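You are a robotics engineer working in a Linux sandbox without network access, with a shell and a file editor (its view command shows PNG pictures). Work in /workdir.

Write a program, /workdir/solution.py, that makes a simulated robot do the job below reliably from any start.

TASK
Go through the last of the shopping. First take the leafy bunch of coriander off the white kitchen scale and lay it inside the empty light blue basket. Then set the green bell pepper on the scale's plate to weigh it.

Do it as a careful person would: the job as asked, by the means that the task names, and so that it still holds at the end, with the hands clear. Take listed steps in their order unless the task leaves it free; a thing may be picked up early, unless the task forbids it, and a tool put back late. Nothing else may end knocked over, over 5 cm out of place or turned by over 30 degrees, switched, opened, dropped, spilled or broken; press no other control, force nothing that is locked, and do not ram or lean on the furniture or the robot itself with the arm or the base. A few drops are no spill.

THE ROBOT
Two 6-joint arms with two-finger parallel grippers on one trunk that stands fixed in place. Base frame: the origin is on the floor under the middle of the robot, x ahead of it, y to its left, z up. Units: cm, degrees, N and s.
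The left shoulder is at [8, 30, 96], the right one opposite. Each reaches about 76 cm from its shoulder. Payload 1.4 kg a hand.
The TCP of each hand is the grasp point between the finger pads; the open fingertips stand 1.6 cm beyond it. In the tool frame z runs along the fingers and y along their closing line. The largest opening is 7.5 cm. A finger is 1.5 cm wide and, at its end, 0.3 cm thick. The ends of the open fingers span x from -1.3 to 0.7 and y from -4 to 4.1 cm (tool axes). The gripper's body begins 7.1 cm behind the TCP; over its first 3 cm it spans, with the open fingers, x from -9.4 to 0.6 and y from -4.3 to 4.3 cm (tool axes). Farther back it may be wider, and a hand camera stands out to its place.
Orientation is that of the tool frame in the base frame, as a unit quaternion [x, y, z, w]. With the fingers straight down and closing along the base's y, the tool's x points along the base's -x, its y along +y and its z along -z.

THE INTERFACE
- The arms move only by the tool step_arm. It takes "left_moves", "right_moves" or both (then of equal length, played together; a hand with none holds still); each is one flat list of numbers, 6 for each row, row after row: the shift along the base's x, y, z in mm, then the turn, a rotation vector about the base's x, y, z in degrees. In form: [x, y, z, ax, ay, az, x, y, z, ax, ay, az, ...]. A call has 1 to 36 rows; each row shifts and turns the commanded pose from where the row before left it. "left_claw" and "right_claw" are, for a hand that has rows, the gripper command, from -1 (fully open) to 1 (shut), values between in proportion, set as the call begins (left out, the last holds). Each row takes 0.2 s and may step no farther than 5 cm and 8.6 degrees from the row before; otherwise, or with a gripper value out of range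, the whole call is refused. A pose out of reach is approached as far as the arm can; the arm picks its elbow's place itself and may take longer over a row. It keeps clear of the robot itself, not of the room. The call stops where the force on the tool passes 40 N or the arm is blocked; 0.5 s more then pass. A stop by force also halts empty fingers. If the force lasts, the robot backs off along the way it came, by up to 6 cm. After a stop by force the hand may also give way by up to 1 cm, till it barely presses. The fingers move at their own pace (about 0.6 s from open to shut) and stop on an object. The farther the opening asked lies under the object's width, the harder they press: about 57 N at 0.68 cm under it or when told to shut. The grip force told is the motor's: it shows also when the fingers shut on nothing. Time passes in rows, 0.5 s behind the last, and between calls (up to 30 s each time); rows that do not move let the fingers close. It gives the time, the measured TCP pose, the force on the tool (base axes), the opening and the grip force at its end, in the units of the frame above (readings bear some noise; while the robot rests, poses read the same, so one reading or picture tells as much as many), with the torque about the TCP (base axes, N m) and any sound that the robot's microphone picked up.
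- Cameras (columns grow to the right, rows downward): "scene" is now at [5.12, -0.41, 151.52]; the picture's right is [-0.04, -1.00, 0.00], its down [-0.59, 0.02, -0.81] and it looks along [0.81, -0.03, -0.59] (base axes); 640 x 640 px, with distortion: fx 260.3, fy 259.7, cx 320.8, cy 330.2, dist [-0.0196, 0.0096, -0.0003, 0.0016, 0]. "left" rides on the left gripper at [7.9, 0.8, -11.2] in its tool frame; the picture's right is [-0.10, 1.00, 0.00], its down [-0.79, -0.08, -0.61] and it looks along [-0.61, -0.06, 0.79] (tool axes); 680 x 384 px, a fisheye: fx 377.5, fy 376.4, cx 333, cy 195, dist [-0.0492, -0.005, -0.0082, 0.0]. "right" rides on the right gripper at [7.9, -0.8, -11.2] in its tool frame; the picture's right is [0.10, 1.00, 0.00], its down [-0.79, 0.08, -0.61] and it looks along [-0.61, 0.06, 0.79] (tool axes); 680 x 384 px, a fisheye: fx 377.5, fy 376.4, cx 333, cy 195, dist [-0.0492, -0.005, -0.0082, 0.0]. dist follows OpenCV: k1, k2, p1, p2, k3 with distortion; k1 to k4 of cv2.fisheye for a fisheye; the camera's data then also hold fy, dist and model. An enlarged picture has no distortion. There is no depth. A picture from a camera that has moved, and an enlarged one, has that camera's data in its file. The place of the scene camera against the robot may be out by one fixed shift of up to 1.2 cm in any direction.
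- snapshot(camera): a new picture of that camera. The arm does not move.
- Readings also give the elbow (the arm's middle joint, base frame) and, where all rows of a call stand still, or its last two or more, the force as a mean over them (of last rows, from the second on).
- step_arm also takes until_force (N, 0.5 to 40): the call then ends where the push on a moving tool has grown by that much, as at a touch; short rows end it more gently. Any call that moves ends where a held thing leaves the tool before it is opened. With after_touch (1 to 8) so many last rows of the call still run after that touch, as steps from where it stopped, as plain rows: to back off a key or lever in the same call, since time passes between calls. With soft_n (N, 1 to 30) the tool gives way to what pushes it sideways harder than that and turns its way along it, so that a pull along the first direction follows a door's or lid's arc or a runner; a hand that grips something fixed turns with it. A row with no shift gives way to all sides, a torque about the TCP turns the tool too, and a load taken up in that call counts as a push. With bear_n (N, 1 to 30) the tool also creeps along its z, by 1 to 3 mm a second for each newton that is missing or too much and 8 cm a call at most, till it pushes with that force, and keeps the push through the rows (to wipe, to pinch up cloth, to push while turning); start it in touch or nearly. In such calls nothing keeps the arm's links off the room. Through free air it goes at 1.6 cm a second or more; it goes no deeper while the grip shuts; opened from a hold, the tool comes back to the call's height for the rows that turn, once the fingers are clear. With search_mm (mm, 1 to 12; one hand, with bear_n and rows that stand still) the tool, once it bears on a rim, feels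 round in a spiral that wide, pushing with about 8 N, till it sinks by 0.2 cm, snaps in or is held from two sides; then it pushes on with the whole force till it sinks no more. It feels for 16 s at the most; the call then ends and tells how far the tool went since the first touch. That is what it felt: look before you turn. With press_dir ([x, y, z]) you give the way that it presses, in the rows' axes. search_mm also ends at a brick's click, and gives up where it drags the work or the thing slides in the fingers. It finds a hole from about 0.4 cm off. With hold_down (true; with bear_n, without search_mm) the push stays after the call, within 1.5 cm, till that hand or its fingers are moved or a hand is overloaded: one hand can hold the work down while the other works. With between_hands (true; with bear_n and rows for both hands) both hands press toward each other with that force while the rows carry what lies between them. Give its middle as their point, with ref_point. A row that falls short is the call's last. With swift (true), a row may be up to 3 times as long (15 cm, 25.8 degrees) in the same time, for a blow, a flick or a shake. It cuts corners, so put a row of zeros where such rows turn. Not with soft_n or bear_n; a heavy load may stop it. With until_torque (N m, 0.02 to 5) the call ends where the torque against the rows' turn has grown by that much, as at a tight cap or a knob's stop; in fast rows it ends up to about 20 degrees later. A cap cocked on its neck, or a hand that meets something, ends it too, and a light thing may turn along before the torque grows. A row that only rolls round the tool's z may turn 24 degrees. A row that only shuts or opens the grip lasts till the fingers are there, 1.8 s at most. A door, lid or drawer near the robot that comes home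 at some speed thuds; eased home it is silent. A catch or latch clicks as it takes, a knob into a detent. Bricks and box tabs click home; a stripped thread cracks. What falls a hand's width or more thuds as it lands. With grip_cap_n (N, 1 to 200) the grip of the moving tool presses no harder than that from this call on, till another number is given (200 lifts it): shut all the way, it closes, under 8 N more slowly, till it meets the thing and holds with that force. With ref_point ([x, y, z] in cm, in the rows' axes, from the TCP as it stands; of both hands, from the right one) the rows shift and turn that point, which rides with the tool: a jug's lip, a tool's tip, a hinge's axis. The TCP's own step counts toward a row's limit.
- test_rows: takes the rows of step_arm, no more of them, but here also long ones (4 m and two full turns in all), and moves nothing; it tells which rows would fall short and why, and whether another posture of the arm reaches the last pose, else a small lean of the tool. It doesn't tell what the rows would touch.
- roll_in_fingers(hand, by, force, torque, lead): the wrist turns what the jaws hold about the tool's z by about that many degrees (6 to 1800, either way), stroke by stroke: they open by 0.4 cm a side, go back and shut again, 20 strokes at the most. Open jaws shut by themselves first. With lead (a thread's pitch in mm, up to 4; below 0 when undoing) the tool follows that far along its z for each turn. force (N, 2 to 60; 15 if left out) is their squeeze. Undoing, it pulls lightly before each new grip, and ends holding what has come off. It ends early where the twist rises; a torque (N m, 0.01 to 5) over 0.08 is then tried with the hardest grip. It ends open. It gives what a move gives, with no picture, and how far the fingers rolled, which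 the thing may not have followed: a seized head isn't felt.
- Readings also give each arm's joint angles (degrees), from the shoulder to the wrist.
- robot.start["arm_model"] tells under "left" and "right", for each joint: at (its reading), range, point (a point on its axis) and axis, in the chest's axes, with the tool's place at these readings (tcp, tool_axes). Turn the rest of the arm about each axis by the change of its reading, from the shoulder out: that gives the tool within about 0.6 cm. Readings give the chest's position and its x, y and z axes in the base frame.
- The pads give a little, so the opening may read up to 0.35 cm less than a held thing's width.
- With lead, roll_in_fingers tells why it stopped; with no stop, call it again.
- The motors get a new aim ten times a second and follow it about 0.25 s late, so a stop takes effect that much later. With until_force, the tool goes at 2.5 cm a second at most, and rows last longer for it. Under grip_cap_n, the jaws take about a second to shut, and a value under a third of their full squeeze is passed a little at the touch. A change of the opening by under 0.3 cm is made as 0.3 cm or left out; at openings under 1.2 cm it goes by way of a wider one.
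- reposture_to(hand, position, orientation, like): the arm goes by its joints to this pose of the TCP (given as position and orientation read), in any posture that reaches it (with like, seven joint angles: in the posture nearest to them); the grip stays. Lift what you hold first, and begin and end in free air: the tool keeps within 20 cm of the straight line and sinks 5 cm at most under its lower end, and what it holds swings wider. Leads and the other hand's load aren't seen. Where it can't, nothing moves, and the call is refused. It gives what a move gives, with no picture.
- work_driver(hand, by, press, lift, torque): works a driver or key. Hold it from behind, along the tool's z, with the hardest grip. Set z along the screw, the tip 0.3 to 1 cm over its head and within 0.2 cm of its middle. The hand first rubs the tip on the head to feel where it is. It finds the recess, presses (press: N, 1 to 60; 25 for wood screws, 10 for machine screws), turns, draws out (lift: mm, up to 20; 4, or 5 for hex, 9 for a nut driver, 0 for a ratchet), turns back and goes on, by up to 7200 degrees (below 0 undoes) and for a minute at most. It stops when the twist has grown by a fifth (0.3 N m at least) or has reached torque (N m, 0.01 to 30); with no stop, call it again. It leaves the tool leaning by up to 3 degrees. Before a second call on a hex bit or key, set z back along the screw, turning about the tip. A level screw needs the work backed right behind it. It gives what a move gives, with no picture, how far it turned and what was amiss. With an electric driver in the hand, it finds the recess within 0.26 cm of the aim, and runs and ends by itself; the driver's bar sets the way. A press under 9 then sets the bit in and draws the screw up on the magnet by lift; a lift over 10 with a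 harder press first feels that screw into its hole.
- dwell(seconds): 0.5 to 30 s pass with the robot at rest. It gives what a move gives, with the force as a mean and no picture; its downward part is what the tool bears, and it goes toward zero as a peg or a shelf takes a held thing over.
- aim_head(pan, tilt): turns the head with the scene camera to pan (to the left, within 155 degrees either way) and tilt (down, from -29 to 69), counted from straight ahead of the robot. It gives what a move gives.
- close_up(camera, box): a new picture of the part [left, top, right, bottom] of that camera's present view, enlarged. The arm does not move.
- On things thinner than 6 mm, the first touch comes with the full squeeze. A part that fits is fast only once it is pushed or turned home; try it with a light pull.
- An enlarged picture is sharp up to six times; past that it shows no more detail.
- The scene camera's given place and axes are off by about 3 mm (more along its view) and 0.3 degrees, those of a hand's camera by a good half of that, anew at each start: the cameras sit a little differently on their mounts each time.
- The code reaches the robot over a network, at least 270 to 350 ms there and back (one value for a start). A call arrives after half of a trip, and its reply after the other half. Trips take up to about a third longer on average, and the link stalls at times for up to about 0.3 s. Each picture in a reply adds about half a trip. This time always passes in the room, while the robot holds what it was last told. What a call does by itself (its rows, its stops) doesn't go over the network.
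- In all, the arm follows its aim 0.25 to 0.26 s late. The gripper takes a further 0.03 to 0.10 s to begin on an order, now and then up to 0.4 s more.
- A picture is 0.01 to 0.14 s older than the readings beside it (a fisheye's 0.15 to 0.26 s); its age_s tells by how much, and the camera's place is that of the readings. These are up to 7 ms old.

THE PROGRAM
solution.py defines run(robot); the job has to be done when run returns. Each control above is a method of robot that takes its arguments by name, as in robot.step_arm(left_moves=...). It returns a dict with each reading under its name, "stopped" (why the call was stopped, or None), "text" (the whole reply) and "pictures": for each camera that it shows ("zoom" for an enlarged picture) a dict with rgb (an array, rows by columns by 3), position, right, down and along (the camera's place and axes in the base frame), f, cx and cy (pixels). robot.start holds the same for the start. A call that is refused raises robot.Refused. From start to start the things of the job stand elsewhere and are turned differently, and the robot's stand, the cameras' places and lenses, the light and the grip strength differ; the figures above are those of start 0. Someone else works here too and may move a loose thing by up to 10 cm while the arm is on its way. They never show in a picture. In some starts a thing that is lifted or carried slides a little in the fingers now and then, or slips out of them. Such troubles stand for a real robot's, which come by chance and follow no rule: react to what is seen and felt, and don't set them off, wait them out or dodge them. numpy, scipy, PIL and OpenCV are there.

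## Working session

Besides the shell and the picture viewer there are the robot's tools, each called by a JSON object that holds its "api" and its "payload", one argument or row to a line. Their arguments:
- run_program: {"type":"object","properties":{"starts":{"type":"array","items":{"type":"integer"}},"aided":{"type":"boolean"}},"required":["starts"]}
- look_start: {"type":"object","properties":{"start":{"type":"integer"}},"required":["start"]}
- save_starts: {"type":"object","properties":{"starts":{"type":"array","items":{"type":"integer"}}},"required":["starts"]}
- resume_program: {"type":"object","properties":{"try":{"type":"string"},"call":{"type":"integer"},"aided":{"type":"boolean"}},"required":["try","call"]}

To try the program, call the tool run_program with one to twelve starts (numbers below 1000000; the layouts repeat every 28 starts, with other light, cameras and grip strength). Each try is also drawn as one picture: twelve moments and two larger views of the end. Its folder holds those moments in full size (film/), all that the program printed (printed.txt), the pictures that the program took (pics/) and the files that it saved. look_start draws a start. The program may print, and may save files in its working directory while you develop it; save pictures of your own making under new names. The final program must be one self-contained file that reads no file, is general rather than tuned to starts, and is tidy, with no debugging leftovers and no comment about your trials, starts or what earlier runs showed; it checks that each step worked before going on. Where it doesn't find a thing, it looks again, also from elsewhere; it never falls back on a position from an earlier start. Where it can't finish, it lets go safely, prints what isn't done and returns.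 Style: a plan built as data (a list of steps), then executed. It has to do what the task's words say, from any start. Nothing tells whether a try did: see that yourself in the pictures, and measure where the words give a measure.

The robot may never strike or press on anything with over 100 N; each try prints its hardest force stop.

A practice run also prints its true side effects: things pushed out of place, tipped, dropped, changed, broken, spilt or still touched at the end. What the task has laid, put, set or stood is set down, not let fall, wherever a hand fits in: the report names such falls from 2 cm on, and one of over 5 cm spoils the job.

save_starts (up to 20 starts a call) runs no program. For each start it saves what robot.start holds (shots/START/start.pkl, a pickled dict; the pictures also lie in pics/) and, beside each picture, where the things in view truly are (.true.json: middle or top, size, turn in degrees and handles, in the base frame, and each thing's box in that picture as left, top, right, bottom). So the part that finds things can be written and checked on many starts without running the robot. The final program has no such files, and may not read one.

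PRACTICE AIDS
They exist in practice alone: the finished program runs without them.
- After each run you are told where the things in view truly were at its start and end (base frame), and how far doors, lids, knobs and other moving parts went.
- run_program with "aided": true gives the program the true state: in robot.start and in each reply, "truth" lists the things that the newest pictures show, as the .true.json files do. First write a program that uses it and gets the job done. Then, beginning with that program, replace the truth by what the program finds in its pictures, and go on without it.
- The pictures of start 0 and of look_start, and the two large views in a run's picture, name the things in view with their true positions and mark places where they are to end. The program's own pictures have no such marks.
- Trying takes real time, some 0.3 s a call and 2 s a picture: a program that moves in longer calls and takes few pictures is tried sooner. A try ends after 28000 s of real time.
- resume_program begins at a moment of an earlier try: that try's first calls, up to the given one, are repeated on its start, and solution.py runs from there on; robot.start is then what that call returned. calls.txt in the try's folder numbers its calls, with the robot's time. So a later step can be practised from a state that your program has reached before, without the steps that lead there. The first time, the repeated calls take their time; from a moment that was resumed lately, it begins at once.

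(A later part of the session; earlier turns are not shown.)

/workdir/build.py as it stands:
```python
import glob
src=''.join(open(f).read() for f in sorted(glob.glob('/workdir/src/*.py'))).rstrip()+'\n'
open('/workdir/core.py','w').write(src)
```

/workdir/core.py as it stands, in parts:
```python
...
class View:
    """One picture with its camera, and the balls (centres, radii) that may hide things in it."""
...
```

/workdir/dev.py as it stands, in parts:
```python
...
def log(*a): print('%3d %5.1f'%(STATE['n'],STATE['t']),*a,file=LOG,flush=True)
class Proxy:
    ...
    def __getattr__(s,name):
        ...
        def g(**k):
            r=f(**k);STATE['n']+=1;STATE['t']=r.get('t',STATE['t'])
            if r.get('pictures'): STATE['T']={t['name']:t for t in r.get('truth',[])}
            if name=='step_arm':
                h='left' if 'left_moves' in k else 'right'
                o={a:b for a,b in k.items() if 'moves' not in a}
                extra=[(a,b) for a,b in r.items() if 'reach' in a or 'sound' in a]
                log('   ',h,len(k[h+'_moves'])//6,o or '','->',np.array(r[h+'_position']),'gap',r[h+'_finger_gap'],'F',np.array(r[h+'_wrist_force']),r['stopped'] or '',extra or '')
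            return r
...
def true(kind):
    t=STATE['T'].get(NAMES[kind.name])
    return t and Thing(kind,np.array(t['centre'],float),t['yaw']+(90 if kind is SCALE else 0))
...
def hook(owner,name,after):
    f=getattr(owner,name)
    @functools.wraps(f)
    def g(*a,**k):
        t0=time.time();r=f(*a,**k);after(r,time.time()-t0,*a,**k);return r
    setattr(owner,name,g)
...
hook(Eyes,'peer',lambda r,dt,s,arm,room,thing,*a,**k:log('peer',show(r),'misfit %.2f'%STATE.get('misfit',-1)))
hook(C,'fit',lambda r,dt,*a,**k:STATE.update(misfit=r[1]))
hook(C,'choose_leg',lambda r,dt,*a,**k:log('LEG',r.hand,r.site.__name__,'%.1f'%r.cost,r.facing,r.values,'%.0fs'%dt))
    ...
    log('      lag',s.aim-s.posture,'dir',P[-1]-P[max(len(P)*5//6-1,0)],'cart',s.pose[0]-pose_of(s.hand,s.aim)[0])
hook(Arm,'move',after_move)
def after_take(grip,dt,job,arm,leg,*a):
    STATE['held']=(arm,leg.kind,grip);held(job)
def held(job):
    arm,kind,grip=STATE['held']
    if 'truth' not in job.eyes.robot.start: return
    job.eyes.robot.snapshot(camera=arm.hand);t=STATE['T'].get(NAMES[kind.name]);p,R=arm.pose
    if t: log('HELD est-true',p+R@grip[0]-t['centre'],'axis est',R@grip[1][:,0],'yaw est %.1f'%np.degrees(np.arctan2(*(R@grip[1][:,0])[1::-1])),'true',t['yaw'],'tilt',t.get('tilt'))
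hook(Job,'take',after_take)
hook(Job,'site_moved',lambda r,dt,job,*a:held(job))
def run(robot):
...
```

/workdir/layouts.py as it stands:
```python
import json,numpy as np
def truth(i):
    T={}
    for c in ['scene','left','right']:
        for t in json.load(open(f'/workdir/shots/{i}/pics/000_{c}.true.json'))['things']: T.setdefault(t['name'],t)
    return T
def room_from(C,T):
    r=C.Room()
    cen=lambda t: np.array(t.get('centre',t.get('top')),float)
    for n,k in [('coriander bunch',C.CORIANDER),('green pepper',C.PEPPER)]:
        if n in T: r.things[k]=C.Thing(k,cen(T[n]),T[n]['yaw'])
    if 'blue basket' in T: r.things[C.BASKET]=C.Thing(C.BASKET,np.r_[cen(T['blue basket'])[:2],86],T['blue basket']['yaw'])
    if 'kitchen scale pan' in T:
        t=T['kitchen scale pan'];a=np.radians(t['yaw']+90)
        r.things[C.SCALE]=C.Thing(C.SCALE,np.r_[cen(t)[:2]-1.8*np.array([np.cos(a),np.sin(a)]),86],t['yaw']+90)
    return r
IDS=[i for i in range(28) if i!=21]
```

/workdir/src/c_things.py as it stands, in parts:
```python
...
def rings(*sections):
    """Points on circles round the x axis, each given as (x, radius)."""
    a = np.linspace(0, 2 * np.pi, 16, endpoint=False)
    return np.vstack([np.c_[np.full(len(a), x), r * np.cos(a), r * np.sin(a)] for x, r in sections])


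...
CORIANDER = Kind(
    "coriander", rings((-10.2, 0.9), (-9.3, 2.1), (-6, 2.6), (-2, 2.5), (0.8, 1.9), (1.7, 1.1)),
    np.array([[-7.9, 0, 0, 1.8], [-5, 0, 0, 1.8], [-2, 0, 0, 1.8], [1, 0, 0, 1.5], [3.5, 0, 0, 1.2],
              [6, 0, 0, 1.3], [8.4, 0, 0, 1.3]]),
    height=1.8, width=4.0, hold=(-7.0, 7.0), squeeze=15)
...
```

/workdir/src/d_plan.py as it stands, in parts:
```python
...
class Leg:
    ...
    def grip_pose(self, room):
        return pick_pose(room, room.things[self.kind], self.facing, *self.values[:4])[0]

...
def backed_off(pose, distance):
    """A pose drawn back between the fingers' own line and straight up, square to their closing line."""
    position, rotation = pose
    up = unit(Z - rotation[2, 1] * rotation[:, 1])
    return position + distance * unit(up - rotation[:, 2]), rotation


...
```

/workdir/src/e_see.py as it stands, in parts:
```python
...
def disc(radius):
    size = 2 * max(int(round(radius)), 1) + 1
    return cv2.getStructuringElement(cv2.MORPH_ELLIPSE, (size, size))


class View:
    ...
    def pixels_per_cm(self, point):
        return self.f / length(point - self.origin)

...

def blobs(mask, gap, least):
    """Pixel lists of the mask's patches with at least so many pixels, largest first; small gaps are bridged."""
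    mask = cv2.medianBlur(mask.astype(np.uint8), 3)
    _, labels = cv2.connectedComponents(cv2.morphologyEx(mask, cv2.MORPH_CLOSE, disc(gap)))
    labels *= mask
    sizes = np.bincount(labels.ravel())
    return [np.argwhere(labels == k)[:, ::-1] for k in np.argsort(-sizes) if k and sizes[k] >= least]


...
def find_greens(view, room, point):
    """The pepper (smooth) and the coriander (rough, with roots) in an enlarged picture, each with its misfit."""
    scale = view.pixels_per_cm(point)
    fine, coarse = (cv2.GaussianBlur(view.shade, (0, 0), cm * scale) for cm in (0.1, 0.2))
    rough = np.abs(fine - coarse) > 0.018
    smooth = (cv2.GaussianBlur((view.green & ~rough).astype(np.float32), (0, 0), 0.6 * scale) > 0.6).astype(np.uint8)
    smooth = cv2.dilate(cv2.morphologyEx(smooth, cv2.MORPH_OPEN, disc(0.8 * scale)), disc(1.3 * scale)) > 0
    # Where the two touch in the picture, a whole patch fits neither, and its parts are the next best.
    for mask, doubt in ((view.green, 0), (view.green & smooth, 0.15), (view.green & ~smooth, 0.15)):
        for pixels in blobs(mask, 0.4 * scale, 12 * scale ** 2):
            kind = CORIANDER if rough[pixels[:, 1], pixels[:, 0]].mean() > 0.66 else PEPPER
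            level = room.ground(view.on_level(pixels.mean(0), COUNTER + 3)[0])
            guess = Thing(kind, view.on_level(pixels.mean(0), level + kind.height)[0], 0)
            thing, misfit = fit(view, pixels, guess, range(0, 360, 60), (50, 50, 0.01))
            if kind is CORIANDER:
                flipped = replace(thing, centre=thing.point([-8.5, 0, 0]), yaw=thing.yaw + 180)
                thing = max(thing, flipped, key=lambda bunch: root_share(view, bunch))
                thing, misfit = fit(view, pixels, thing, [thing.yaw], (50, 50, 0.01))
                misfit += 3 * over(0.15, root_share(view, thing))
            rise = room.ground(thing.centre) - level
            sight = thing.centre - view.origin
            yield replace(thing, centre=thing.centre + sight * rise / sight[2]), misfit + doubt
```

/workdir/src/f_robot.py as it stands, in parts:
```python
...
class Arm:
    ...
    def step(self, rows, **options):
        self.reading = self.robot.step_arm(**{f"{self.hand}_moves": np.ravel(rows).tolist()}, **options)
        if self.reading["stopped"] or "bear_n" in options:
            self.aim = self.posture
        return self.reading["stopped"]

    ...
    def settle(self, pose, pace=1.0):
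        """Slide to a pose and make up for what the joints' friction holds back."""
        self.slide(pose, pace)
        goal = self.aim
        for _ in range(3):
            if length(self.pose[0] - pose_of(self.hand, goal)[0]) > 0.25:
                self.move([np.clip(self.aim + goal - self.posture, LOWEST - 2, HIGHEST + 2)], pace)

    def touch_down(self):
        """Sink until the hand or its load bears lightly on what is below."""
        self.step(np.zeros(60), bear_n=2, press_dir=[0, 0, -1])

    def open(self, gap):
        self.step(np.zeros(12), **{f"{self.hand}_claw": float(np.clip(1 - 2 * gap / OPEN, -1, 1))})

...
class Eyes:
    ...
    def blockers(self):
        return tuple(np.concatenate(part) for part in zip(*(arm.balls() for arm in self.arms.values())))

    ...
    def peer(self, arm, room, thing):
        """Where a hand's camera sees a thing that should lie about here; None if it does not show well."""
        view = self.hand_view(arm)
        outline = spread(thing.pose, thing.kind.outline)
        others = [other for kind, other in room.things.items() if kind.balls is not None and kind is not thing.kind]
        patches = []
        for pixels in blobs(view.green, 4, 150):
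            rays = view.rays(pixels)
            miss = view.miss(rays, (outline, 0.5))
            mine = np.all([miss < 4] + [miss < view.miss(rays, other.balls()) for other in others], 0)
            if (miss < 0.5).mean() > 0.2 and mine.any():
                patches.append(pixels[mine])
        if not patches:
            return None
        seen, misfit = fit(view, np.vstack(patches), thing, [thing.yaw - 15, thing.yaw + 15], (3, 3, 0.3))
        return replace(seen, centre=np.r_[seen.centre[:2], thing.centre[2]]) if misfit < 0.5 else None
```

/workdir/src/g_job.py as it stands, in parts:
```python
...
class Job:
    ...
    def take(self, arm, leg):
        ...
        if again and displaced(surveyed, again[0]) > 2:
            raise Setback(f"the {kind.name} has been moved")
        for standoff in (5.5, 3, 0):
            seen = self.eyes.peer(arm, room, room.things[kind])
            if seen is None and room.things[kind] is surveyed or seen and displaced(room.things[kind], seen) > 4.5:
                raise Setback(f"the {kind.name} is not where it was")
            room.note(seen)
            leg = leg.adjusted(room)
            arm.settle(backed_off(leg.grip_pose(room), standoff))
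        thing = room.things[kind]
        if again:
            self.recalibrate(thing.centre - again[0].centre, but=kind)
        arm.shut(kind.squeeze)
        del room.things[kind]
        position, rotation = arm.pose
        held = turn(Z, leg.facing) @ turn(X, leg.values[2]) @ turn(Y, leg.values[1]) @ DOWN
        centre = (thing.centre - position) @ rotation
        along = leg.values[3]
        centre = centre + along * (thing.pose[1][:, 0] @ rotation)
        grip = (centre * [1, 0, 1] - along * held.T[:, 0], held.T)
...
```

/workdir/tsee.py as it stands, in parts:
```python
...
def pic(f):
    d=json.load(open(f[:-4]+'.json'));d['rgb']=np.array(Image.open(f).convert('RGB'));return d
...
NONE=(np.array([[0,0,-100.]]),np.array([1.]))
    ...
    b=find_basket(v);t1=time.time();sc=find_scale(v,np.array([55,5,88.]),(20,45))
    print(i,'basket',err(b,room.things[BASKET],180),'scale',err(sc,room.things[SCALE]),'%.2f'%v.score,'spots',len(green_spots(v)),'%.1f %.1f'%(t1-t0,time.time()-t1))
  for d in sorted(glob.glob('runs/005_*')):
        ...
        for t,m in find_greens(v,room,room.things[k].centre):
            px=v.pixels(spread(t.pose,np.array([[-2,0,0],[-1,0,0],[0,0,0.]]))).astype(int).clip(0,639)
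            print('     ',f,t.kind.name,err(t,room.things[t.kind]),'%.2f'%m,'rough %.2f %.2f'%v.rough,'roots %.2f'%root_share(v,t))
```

```bash
cd /workdir; cut -c1-170 runs/007_start0/log.txt | tail -n +18 | grep "lag\|settled\|peer\|HELD\|LEG" | head -80
```

```text
 16  39.7       lag [ 0.17 -0.    0.98 -0.79 -0.14  0.38] dir [15.14 10.88 -7.98  0.7  -0.45 19.56] cart [-0.   -0.13  0.44]
 19  41.4 peer coriander [54.83 -2.28 89.6 ] -88 ERR [-0.17 -0.68  0.1 ] 1.7 misfit 0.13
 20  45.9       lag [-0.21  1.19 -2.64  1.25  0.22 -0.16] dir [-1.58 -0.45  2.76 -1.9   0.23 -1.24] cart [-0.22  0.04 -0.18]
 21  47.1       lag [-0.16  0.26 -0.55  0.17  0.14 -0.09] dir [-0.21  1.19 -2.64  1.25  0.22 -0.16] cart [-0.11  0.07 -0.04]
 21  47.1 settled [0.09 0.02 0.14] 2.1 deg [ 25.19  57.21  26.    83.47  -1.1  106.65]
 22  47.1 peer coriander [55.17 -2.29 89.6 ] -85 ERR [ 0.17 -0.69  0.1 ] 5.5 misfit 0.18
 23  50.0       lag [-0.24  1.16 -1.53  0.71  0.07 -0.18] dir [-0.06  1.44 -1.39  0.31  0.   -0.15] cart [-0.15  0.16  0.35]
 24  51.3       lag [-0.17  1.09 -1.75  0.81  0.07 -0.16] dir [-0.24  1.16 -1.53  0.71  0.07 -0.18] cart [-0.12  0.1   0.19]
 24  51.3 settled [ 0.01 -0.06 -0.16] 0.2 deg [ 24.86  62.09  22.55  83.64  -1.08 106.03]
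 25  51.3 peer coriander [55.24 -2.82 89.6 ] -92 ERR [ 0.24 -1.22  0.1 ] -2.2 misfit 0.46
 26  53.9       lag [-0.32  1.   -1.72  0.78  0.36  0.18] dir [-0.26 -0.02  1.78 -1.57  0.66  0.67] cart [-0.25  0.12  0.07]
 27  55.1       lag [-0.3   1.37 -1.58  0.77  0.53  0.03] dir [-0.32  1.   -1.72  0.78  0.36  0.18] cart [-0.13  0.09  0.48]
 28  56.4       lag [-0.24  1.02 -0.69  0.4   0.57  0.07] dir [ 0.02  0.37  0.14 -0.02  0.17 -0.15] cart [-0.    0.07  0.59]
 28  56.4 settled [ 0.13 -0.02  0.12] 0.2 deg [ 23.73  60.81  31.88  76.19   1.52 108.66]
 30  63.9       lag [-0.13 -1.42  1.51 -1.2   0.17  0.06] dir [-0.03 -2.28  2.98 -1.69  0.09 -0.01] cart [-0.18  0.01 -0.67]
 31  63.9 HELD est-true [ 0.12 -1.    0.14] axis est [ 0.09 -1.   -0.01] yaw est -85.1 true -90.0 tilt 1
 32  70.7       lag [-0.04 -0.13 -1.61  0.45 -0.01  0.  ] dir [-6.63 -0.46  2.11  0.4  -0.72 -4.74] cart [-0.07  0.06 -0.97]
 35  72.5 HELD est-true [-0.01 -0.81 -0.15] axis est [-0.09 -0.99  0.05] yaw est -95.2 true -100.0 tilt 19
 36  77.0       lag [-0.09  0.85 -0.54 -0.07  0.47 -0.17] dir [-0.34  2.06  2.02 -1.45  1.09 -0.95] cart [-0.13 -0.    0.44]
 37  78.6       lag [-0.1   0.6   0.07 -0.38  0.37 -0.19] dir [-0.02  0.07  0.83 -0.83  0.12 -0.04] cart [-0.05  0.01  0.51]
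 38  79.9       lag [-0.18  0.98 -0.31 -0.43  0.55  0.03] dir [-0.1   0.6   0.07 -0.38  0.37 -0.19] cart [-0.17  0.07  0.63]
 38  79.9 settled [-0.12  0.07  0.13] 0.3 deg [-18.66  56.49  41.61  69.97   6.63  71.95]
 41  86.1       lag [-0.08 -1.69 -2.02  1.62 -0.37 -0.14] dir [-0.1  -0.45 -1.11  1.57  0.02 -0.1 ] cart [-0.16  0.24 -2.35]
 42  86.1 peer coriander [ 58.44 -40.41  88.2 ] 268 ERR [ 0.24 -0.41  0.1 ] 3.2 misfit 0.20
 43  92.0       lag [-0.09  0.26 -2.66  2.59  0.29 -0.19] dir [ -6.76 -11.84   8.44   0.34  -2.08 -13.14] cart [ 0.28 -0.44 -0.88]
 79 142.1 LEG left on_plate 1.1 0 [ -0.71 -31.03  -4.93  -0.6   -0.03   0.02  -0.12  -0.59  -2.7 ] 2s
 81 152.8       lag [-0.33  1.33 -1.79  0.14  0.16 -0.1 ] dir [-11.19   9.05  -3.75  -2.86   3.25  -7.5 ] cart [-0.58  0.34  0.11]
 84 154.8 peer pepper [63.65 29.36 88.6 ] 40 ERR [ 0.95  0.16 -0.  ] 2.8 misfit 0.07
 85 159.3       lag [ 0.1   1.47 -1.98  1.29  0.04 -0.1 ] dir [  1.13   6.2  -10.09   3.67  -0.23   0.53] cart [-0.05 -0.1   0.43]
 86 160.6       lag [ 0.18  1.8  -2.38  1.22  0.04 -0.01] dir [ 0.1   1.47 -1.98  1.29  0.04 -0.1 ] cart [-0.16 -0.17  0.51]
 86 160.6 settled [-0.14 -0.08  0.07] 0.1 deg [ -3.92  54.4   36.87  62.49  17.28 -40.31]
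 87 160.6 peer pepper [63.27 29.44 88.6 ] 39 ERR [ 0.57  0.24 -0.  ] 2.3 misfit 0.07
 88 163.2       lag [ 0.14 -0.92  0.59 -0.37  0.04  0.25] dir [ 0.14  0.02  1.39 -1.48 -0.11  0.23] cart [-0.01 -0.17 -0.58]
 89 164.5       lag [ 0.21 -1.41  0.49 -0.48  0.    0.41] dir [ 0.14 -0.92  0.59 -0.37  0.04  0.25] cart [-0.12 -0.22 -1.11]
 90 165.8       lag [ 0.23 -0.57 -0.51  0.31 -0.05  0.05] dir [ 0.07 -0.49 -0.1  -0.11 -0.03  0.16] cart [-0.1  -0.21 -0.79]
 91 167.0       lag [ 0.07  0.3  -1.11  0.55  0.01  0.05] dir [ 0.02  0.84 -1.    0.79 -0.06 -0.35] cart [-0.14 -0.07 -0.27]
 91 167.0 settled [-0.04  0.14  0.51] 0.5 deg [ -3.22  53.09  44.01  55.86  16.76 -39.38]
 92 167.0 peer pepper [63.12 29.43 88.6 ] 40 ERR [ 0.42  0.23 -0.  ] 3.3 misfit 0.07
 93 170.0       lag [ 0.1   1.29 -0.67  0.17  0.39 -0.21] dir [ 0.03  0.84  0.31 -0.95  0.09 -0.14] cart [-0.04 -0.19  0.86]
 94 171.3       lag [ 0.14  1.72 -1.09  0.35  0.5  -0.32] dir [ 0.1   1.29 -0.67  0.17  0.39 -0.21] cart [-0.06 -0.27  1.05]
 94 171.3 settled [-0.04 -0.07  0.19] 0.3 deg [ -3.15  55.64  46.44  51.49  16.99 -39.83]
 96 177.4       lag [-0.    0.63 -0.84  0.33 -0.04 -0.03] dir [ 0.    0.78 -3.22  2.44  0.    0.  ] cart [-0.09  0.02  0.17]
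 97 177.4 HELD est-true [0.45 0.12 0.07] axis est [0.77 0.64 0.01] yaw est 39.8 true 37.0 tilt 20
 98 183.9       lag [-0.06 -0.46  0.69 -0.93 -0.41  0.47] dir [-5.32  1.05  0.55 -0.73 -2.78  4.68] cart [-0.07  0.22 -0.21]
101 185.6 HELD est-true [ 0.34 -1.17  0.75] axis est [ 0.93 -0.36  0.06] yaw est -21.4 true -23.0 tilt 22
102 188.6       lag [-0.21 -0.21 -0.83 -0.15 -0.14  0.59] dir [-0.21  0.07  0.06 -0.01 -0.11  0.19] cart [-0.14  0.35 -0.73]
103 190.1       lag [-0.1   0.59 -1.4   0.03 -0.15  0.41] dir [-0.05 -0.32  0.99 -0.97 -0.04  0.15] cart [-0.26  0.32 -0.26]
104 191.3       lag [-0.18  0.29 -1.34  0.52 -0.07  0.24] dir [-0.1   0.59 -1.4   0.03 -0.15  0.41] cart [-0.06  0.27 -0.43]
105 192.7       lag [-0.24 -0.6   1.19 -1.47 -0.02  0.22] dir [-0.08 -0.3   0.06  0.49  0.08 -0.17] cart [-0.05  0.33 -0.13]
106 194.0       lag [-0.28 -0.19 -0.09 -0.44  0.08  0.1 ] dir [-0.06 -0.89  2.53 -1.99  0.05 -0.02] cart [-0.02  0.34 -0.32]
106 194.0 settled [ 0.02  0.01 -0.19] 0.2 deg [-34.94  57.89  38.84  48.37   1.35 -11.54]
109 200.2       lag [ 0.32 -1.46 -0.62  0.83 -0.01  0.17] dir [ 0.04 -0.63 -0.74  1.37 -0.02  0.03] cart [-0.15 -0.31 -1.68]
110 200.2 peer pepper [55.57 -5.03 90.4 ] -28 ERR [ 0.97 -1.43 -0.  ] -1.1 misfit 0.13
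111 208.4       lag [ 0.51 -0.07 -0.55  0.87 -0.15 -0.16] dir [ 15.93 -12.1    8.3    3.62  -0.03   2.15] cart [ 0.32  0.11 -0.17]
```

```bash
cd /workdir; grep "peer\|spot\|LEG\|HELD" runs/007_start7/log.txt | head -8 | cut -c1-200
cat > ovl.py <<'E'
from tsee import *
import os
def ov(f):
    p=pic(f);v=View(p,NONE,0.3);im=p['rgb'][...,::-1].copy();m=im//3
    m[v.green]=(0,255,0);m[v.tan]=(0,140,255);m[v.blue]=(255,100,0)
    tf=f[:-4]+'.true.json'
    return np.hstack([im,m])
ims=[ov(f) for f in sys.argv[1:]]
cv2.imwrite('view/a.png',np.vstack(ims))
E
ls runs/007_start7/pics/ | grep -v json | tr '\n' ' '; python3 ovl.py $(ls runs/007_start7/pics/*_right.png | sed -n 2,5p)
```

```text
 12  24.0 spot [('coriander [44.11  5.58 89.6 ] 273 ERR [0.01 0.08 0.1 ] 2.7', np.float64(0.14)), ('pepper [60.67 19.64 88.6 ] -20 ERR [-0.63  0.84 -0.  ] -2.1', np.float64(0.09))]
 12  24.0 LEG right in_basket 3.2 180 [ -3.18 -22.31  -5.75  -3.45   0.05  -0.3    0.47   4.09  -1.29] 3s
 16  38.2 spot [('coriander [43.99  5.47 89.6 ] 271 ERR [-0.11 -0.03  0.1 ] 1.2', np.float64(0.12)), ('pepper [60.74 19.69 88.6 ] 340 ERR [-0.56  0.89 -0.  ] -1.9', np.float64(0.09))]
 17  38.2 peer coriander [45.4   3.32 89.6 ] 273 ERR [ 1.3  -2.18  0.1 ] 3.4 misfit 0.32
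 22  45.5 peer coriander [45.18  2.86 89.6 ] 269 ERR [ 1.08 -2.64  0.1 ] -0.9 misfit 0.19
 26  50.6 peer coriander [45.39  3.33 89.6 ] 269 ERR [ 1.29 -2.17  0.1 ] -0.9 misfit 0.18
 32  62.2 HELD est-true [ 0.7  -2.13 -0.34] axis est [-0.03 -1.    0.01] yaw est -91.5 true -92.0 tilt 1
 36  70.4 HELD est-true [-1.18 -1.02 -0.29] axis est [-0.87 -0.48 -0.1 ] yaw est -151.3 true -152.0 tilt 13
000_left.png 000_right.png 000_scene.png 010_scene.png 012_zoom.png 015_zoom.png 021_zoom.png 022_right.png 028_right.png 033_right.png 041_right.png 045_zoom.png 046_right.png 058_right.png 062_scene.png 064_zoom.png 066_zoom.png 069_zoom.png 071_scene.png 073_zoom.png 075_zoom.png 078_zoom.png 083_zoom.png 084_left.png 090_left.png 095_left.png 103_left.png 107_zoom.png 108_left.png 117_left.png 121_scene.png 123_zoom.png 125_zoom.png 127_zoom.png 
```

View /workdir/view/a.png

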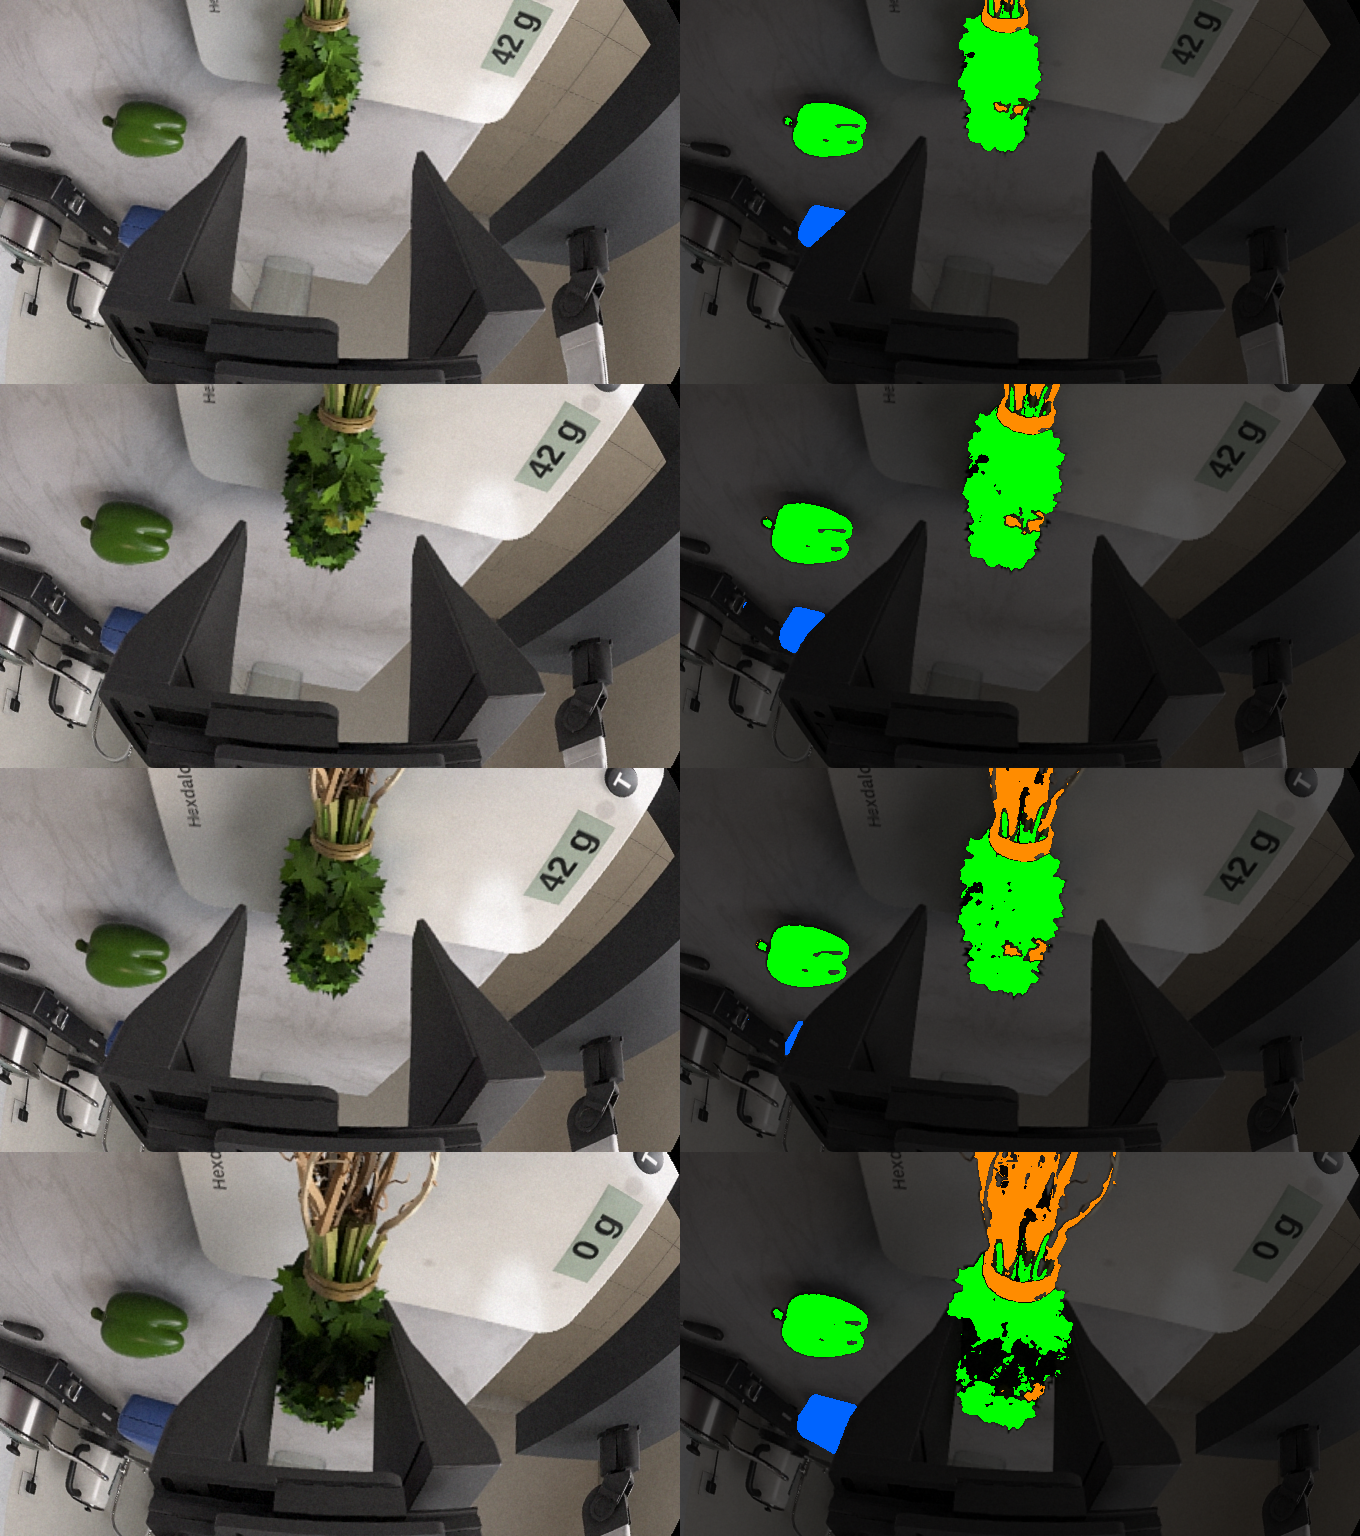

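```bash
cd /workdir; python3 - <<'E'
p='src/f_robot.py';s=open(p).read()
s=s.replace('''        if self.reading["stopped"] or "bear_n" in options:
''','''        if self.reading["stopped"]:
''')
s=s.replace('''        self.step(np.zeros(60), bear_n=2, press_dir=[0, 0, -1])
''','''        lag = self.aim - self.posture
        self.step(np.zeros(60), bear_n=2, press_dir=[0, 0, -1])
        self.aim = self.posture + lag
''')
s=s.replace('''        for pixels in blobs(view.green, 4, 150):''','''        for pixels in blobs(solid(view.green, view.pixels_per_cm(thing.centre)), 4, 150):''')
open(p,'w').write(s)
p='src/e_see.py';s=open(p).read()
s=s.replace('''def blobs(''','''def solid(mask, scale):
    """A mask without its thin streaks, such as stems; scale is in pixels per cm."""
    mask = mask.astype(np.uint8)
    return (mask & cv2.dilate(cv2.morphologyEx(mask, cv2.MORPH_OPEN, disc(0.3 * scale)), disc(0.3 * scale))) > 0


def blobs(''')
s=s.replace('''    for mask, doubt in ((view.green, 0), (view.green & smooth, 0.15), (view.green & ~smooth, 0.15)):''','''    green = solid(view.green, scale)
    for mask, doubt in ((green, 0), (green & smooth, 0.15), (green & ~smooth, 0.15)):''')
open(p,'w').write(s)
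p='src/g_job.py';s=open(p).read()
s=s.replace("            arm.settle(backed_off(leg.grip_pose(room), standoff))","            (arm.slide if standoff > 4 else arm.settle)(backed_off(leg.grip_pose(room), standoff))")
s=s.replace("thing.centre - again[0].centre, but=kind)","0.4 * (thing.centre - again[0].centre), but=kind)")
open(p,'w').write(s)
p='dev.py';s=open(p).read()
s=s.replace("hook(Arm,'move',after_move)\n","")
s=s.replace("                log('   ',h","                if 'bear_n' in k: log(r['text'][:600].replace('\\n',' | '))\n                log('   ',h")
s=s.replace("            if r.get('pictures'): STATE['T']={t['name']:t for t in r.get('truth',[])}","""            if r.get('pictures'):
                STATE['T']={t['name']:t for t in r.get('truth',[])};STATE['pic']=list(r['pictures'].values())[0];STATE['r']=r""")
s=s.replace("hook(C,'fit'","""def keep(tag,**k):
    r=STATE['r'];DATA.append(dict(tag=tag,n=STATE['n'],pic=STATE['pic'],truth=STATE['T'],read={a:b for a,b in r.items() if a.startswith(('left','right'))},**k));pickle.dump(DATA,open('data.pkl','wb'))
hook(Eyes,'peer',lambda r,dt,s,arm,room,thing,*a,**k:keep('peer',hand=arm.hand,kind=thing.kind.name,guess=(thing.centre,thing.yaw),pose=arm.pose,gap=arm.gap))
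hook(C,'fit'""")
s=s.replace("    if t: log('HELD","    keep('held',hand=arm.hand,kind=kind.name,grip=grip,pose=arm.pose,gap=arm.gap)\n    if t: log('HELD")
s=s.replace("hook(Job,'site_moved',lambda r,dt,job,*a:held(job))","hook(Job,'site_moved',lambda r,dt,job,*a:(keep('site',hand=STATE['held'][0].hand,kind=STATE['held'][1].name,grip=STATE['held'][2],pose=STATE['held'][0].pose,blockers=job.eyes.blockers()),held(job)))")
open(p,'w').write(s)
p='tsee.py';s=open(p).read()
s=s.replace(",'rough %.2f %.2f'%v.rough","").replace(",'%.2f'%v.score","").replace("            px=v.pixels","            if m>.2: continue\n            px=v.pixels")
open(p,'w').write(s)
E
python3 build.py; python3 tsee.py | cut -c1-70
```

```text
0 basket [-0.6 -0.5 -0.9] scale [-0.7  0.1  0. ] spots [54.9  2.3] [61
      010 coriander [-0.5 -0.6  1.2] 0.13 roots 0.62
      011 pepper [-1.  -0.1  0.7] 0.07 roots 0.00
1 basket [ 1.1 -1.9 -0.9] scale [ 0.7 -1.2  0. ] spots [61.5  4.8] [76
      010 coriander [ 0.8 -1.6  0.1] 0.12 roots 0.66
      010 pepper [ 0.8 -0.8  0. ] 0.10 roots 0.00
      011 pepper [ 0.8 -0.8  1.1] 0.09 roots 0.00
2 basket [ 0.5  0.4 -0.4] scale [0.  0.9 0. ] spots [60.7 25.7] [62.  
      010 coriander [0.4 0.3 3.1] 0.18 roots 0.56
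      011 pepper [  -0.6    1.7 -147.8] 0.18 roots 0.00
26 basket [-0.1 -0.1 -0.6] scale [-0.   0.3  0. ] spots [49.   9.8] [5
      010 coriander [ 0.1 -0.2  2.7] 0.16 roots 0.63
      011 pepper [-0.2  0.1 -1.7] 0.05 roots 0.00
27 basket [ 0.1 -0.3 -0.9] scale [0.  0.1 0. ] spots [50.5 14.4] [65.1
      010 coriander [ 0.3 -0.6  2.9] 0.16 roots 0.68
3 basket [ 2.1 -1.1  0.8] scale [ 1.7 -0.1  0. ] spots [52.3 -6.5] [45
      010 coriander [ 2.  -0.5  1.5] 0.12 roots 0.70
4 basket [ 1.  -0.4 -0.9] scale [0.3 0.3 0. ] spots [56.1 -2.9] [57.8 
      010 coriander [ 0.6 -0.2  1.6] 0.12 roots 0.66
      011 pepper [-0.   0.4  0.2] 0.07 roots 0.00
5 basket [ 1.4 -0.4  0.2] scale [0.9 0.  0. ] spots [57.8  4.3] [78.5 
      010 coriander [ 1.3 -0.6  1.5] 0.13 roots 0.69
      010 pepper [1.4 0.  1.6] 0.11 roots 0.00
      011 pepper [1.4 0.  1.7] 0.10 roots 0.00
6 basket [ 0.7 -0.5  0.1] scale [ 0.3 -0.2  0. ] spots [56.  13.1] [52
      010 coriander [ 0.7 -0.9  2.7] 0.16 roots 0.60
      011 pepper [-0.1 -0.6  0.6] 0.08 roots 0.00
7 basket [-0.2  0.4  0.7] scale [-0.1  0.7  0. ] spots [44.3 10.2] [60
      010 coriander [0.1 0.2 2.6] 0.15 roots 0.67
      010 pepper [-0.6  1.  -1.2] 0.12 roots 0.00
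      011 pepper [-0.6  1.  -0.9] 0.12 roots 0.00
```

```bash
cd /workdir; python3 - <<'E'
p='src/e_see.py';s=open(p).read()
s=s.replace('''    green = solid(view.green, scale)
    for mask, doubt in ((green, 0), (green & smooth, 0.15), (green & ~smooth, 0.15)):''','''    for mask, doubt in ((view.green, 0), (view.green & smooth, 0.15), (view.green & ~smooth, 0.15)):''')
s=s.replace("[-8.5, 0, 0]","[-7.5, 0, 0]")
open(p,'w').write(s)
p='src/f_robot.py';s=open(p).read()
s=s.replace('''        for pixels in blobs(solid(view.green, view.pixels_per_cm(thing.centre)), 4, 150):''','''        green = solid(view.green, view.pixels_per_cm(thing.centre)) if thing.kind is CORIANDER else view.green
        for pixels in blobs(green, 4, 150):''')
open(p,'w').write(s)
p='src/c_things.py';s=open(p).read()
s=s.replace("rings((-10.2, 0.9), (-9.3, 2.1), (-6, 2.6), (-2, 2.5), (0.8, 1.9), (1.7, 1.1))","rings((-9.7, 0.9), (-8.8, 2.1), (-5.5, 2.6), (-1.5, 2.5), (1.3, 1.9), (2.2, 1.1))")
open(p,'w').write(s)
E
python3 build.py
```

```text
(no output)
```

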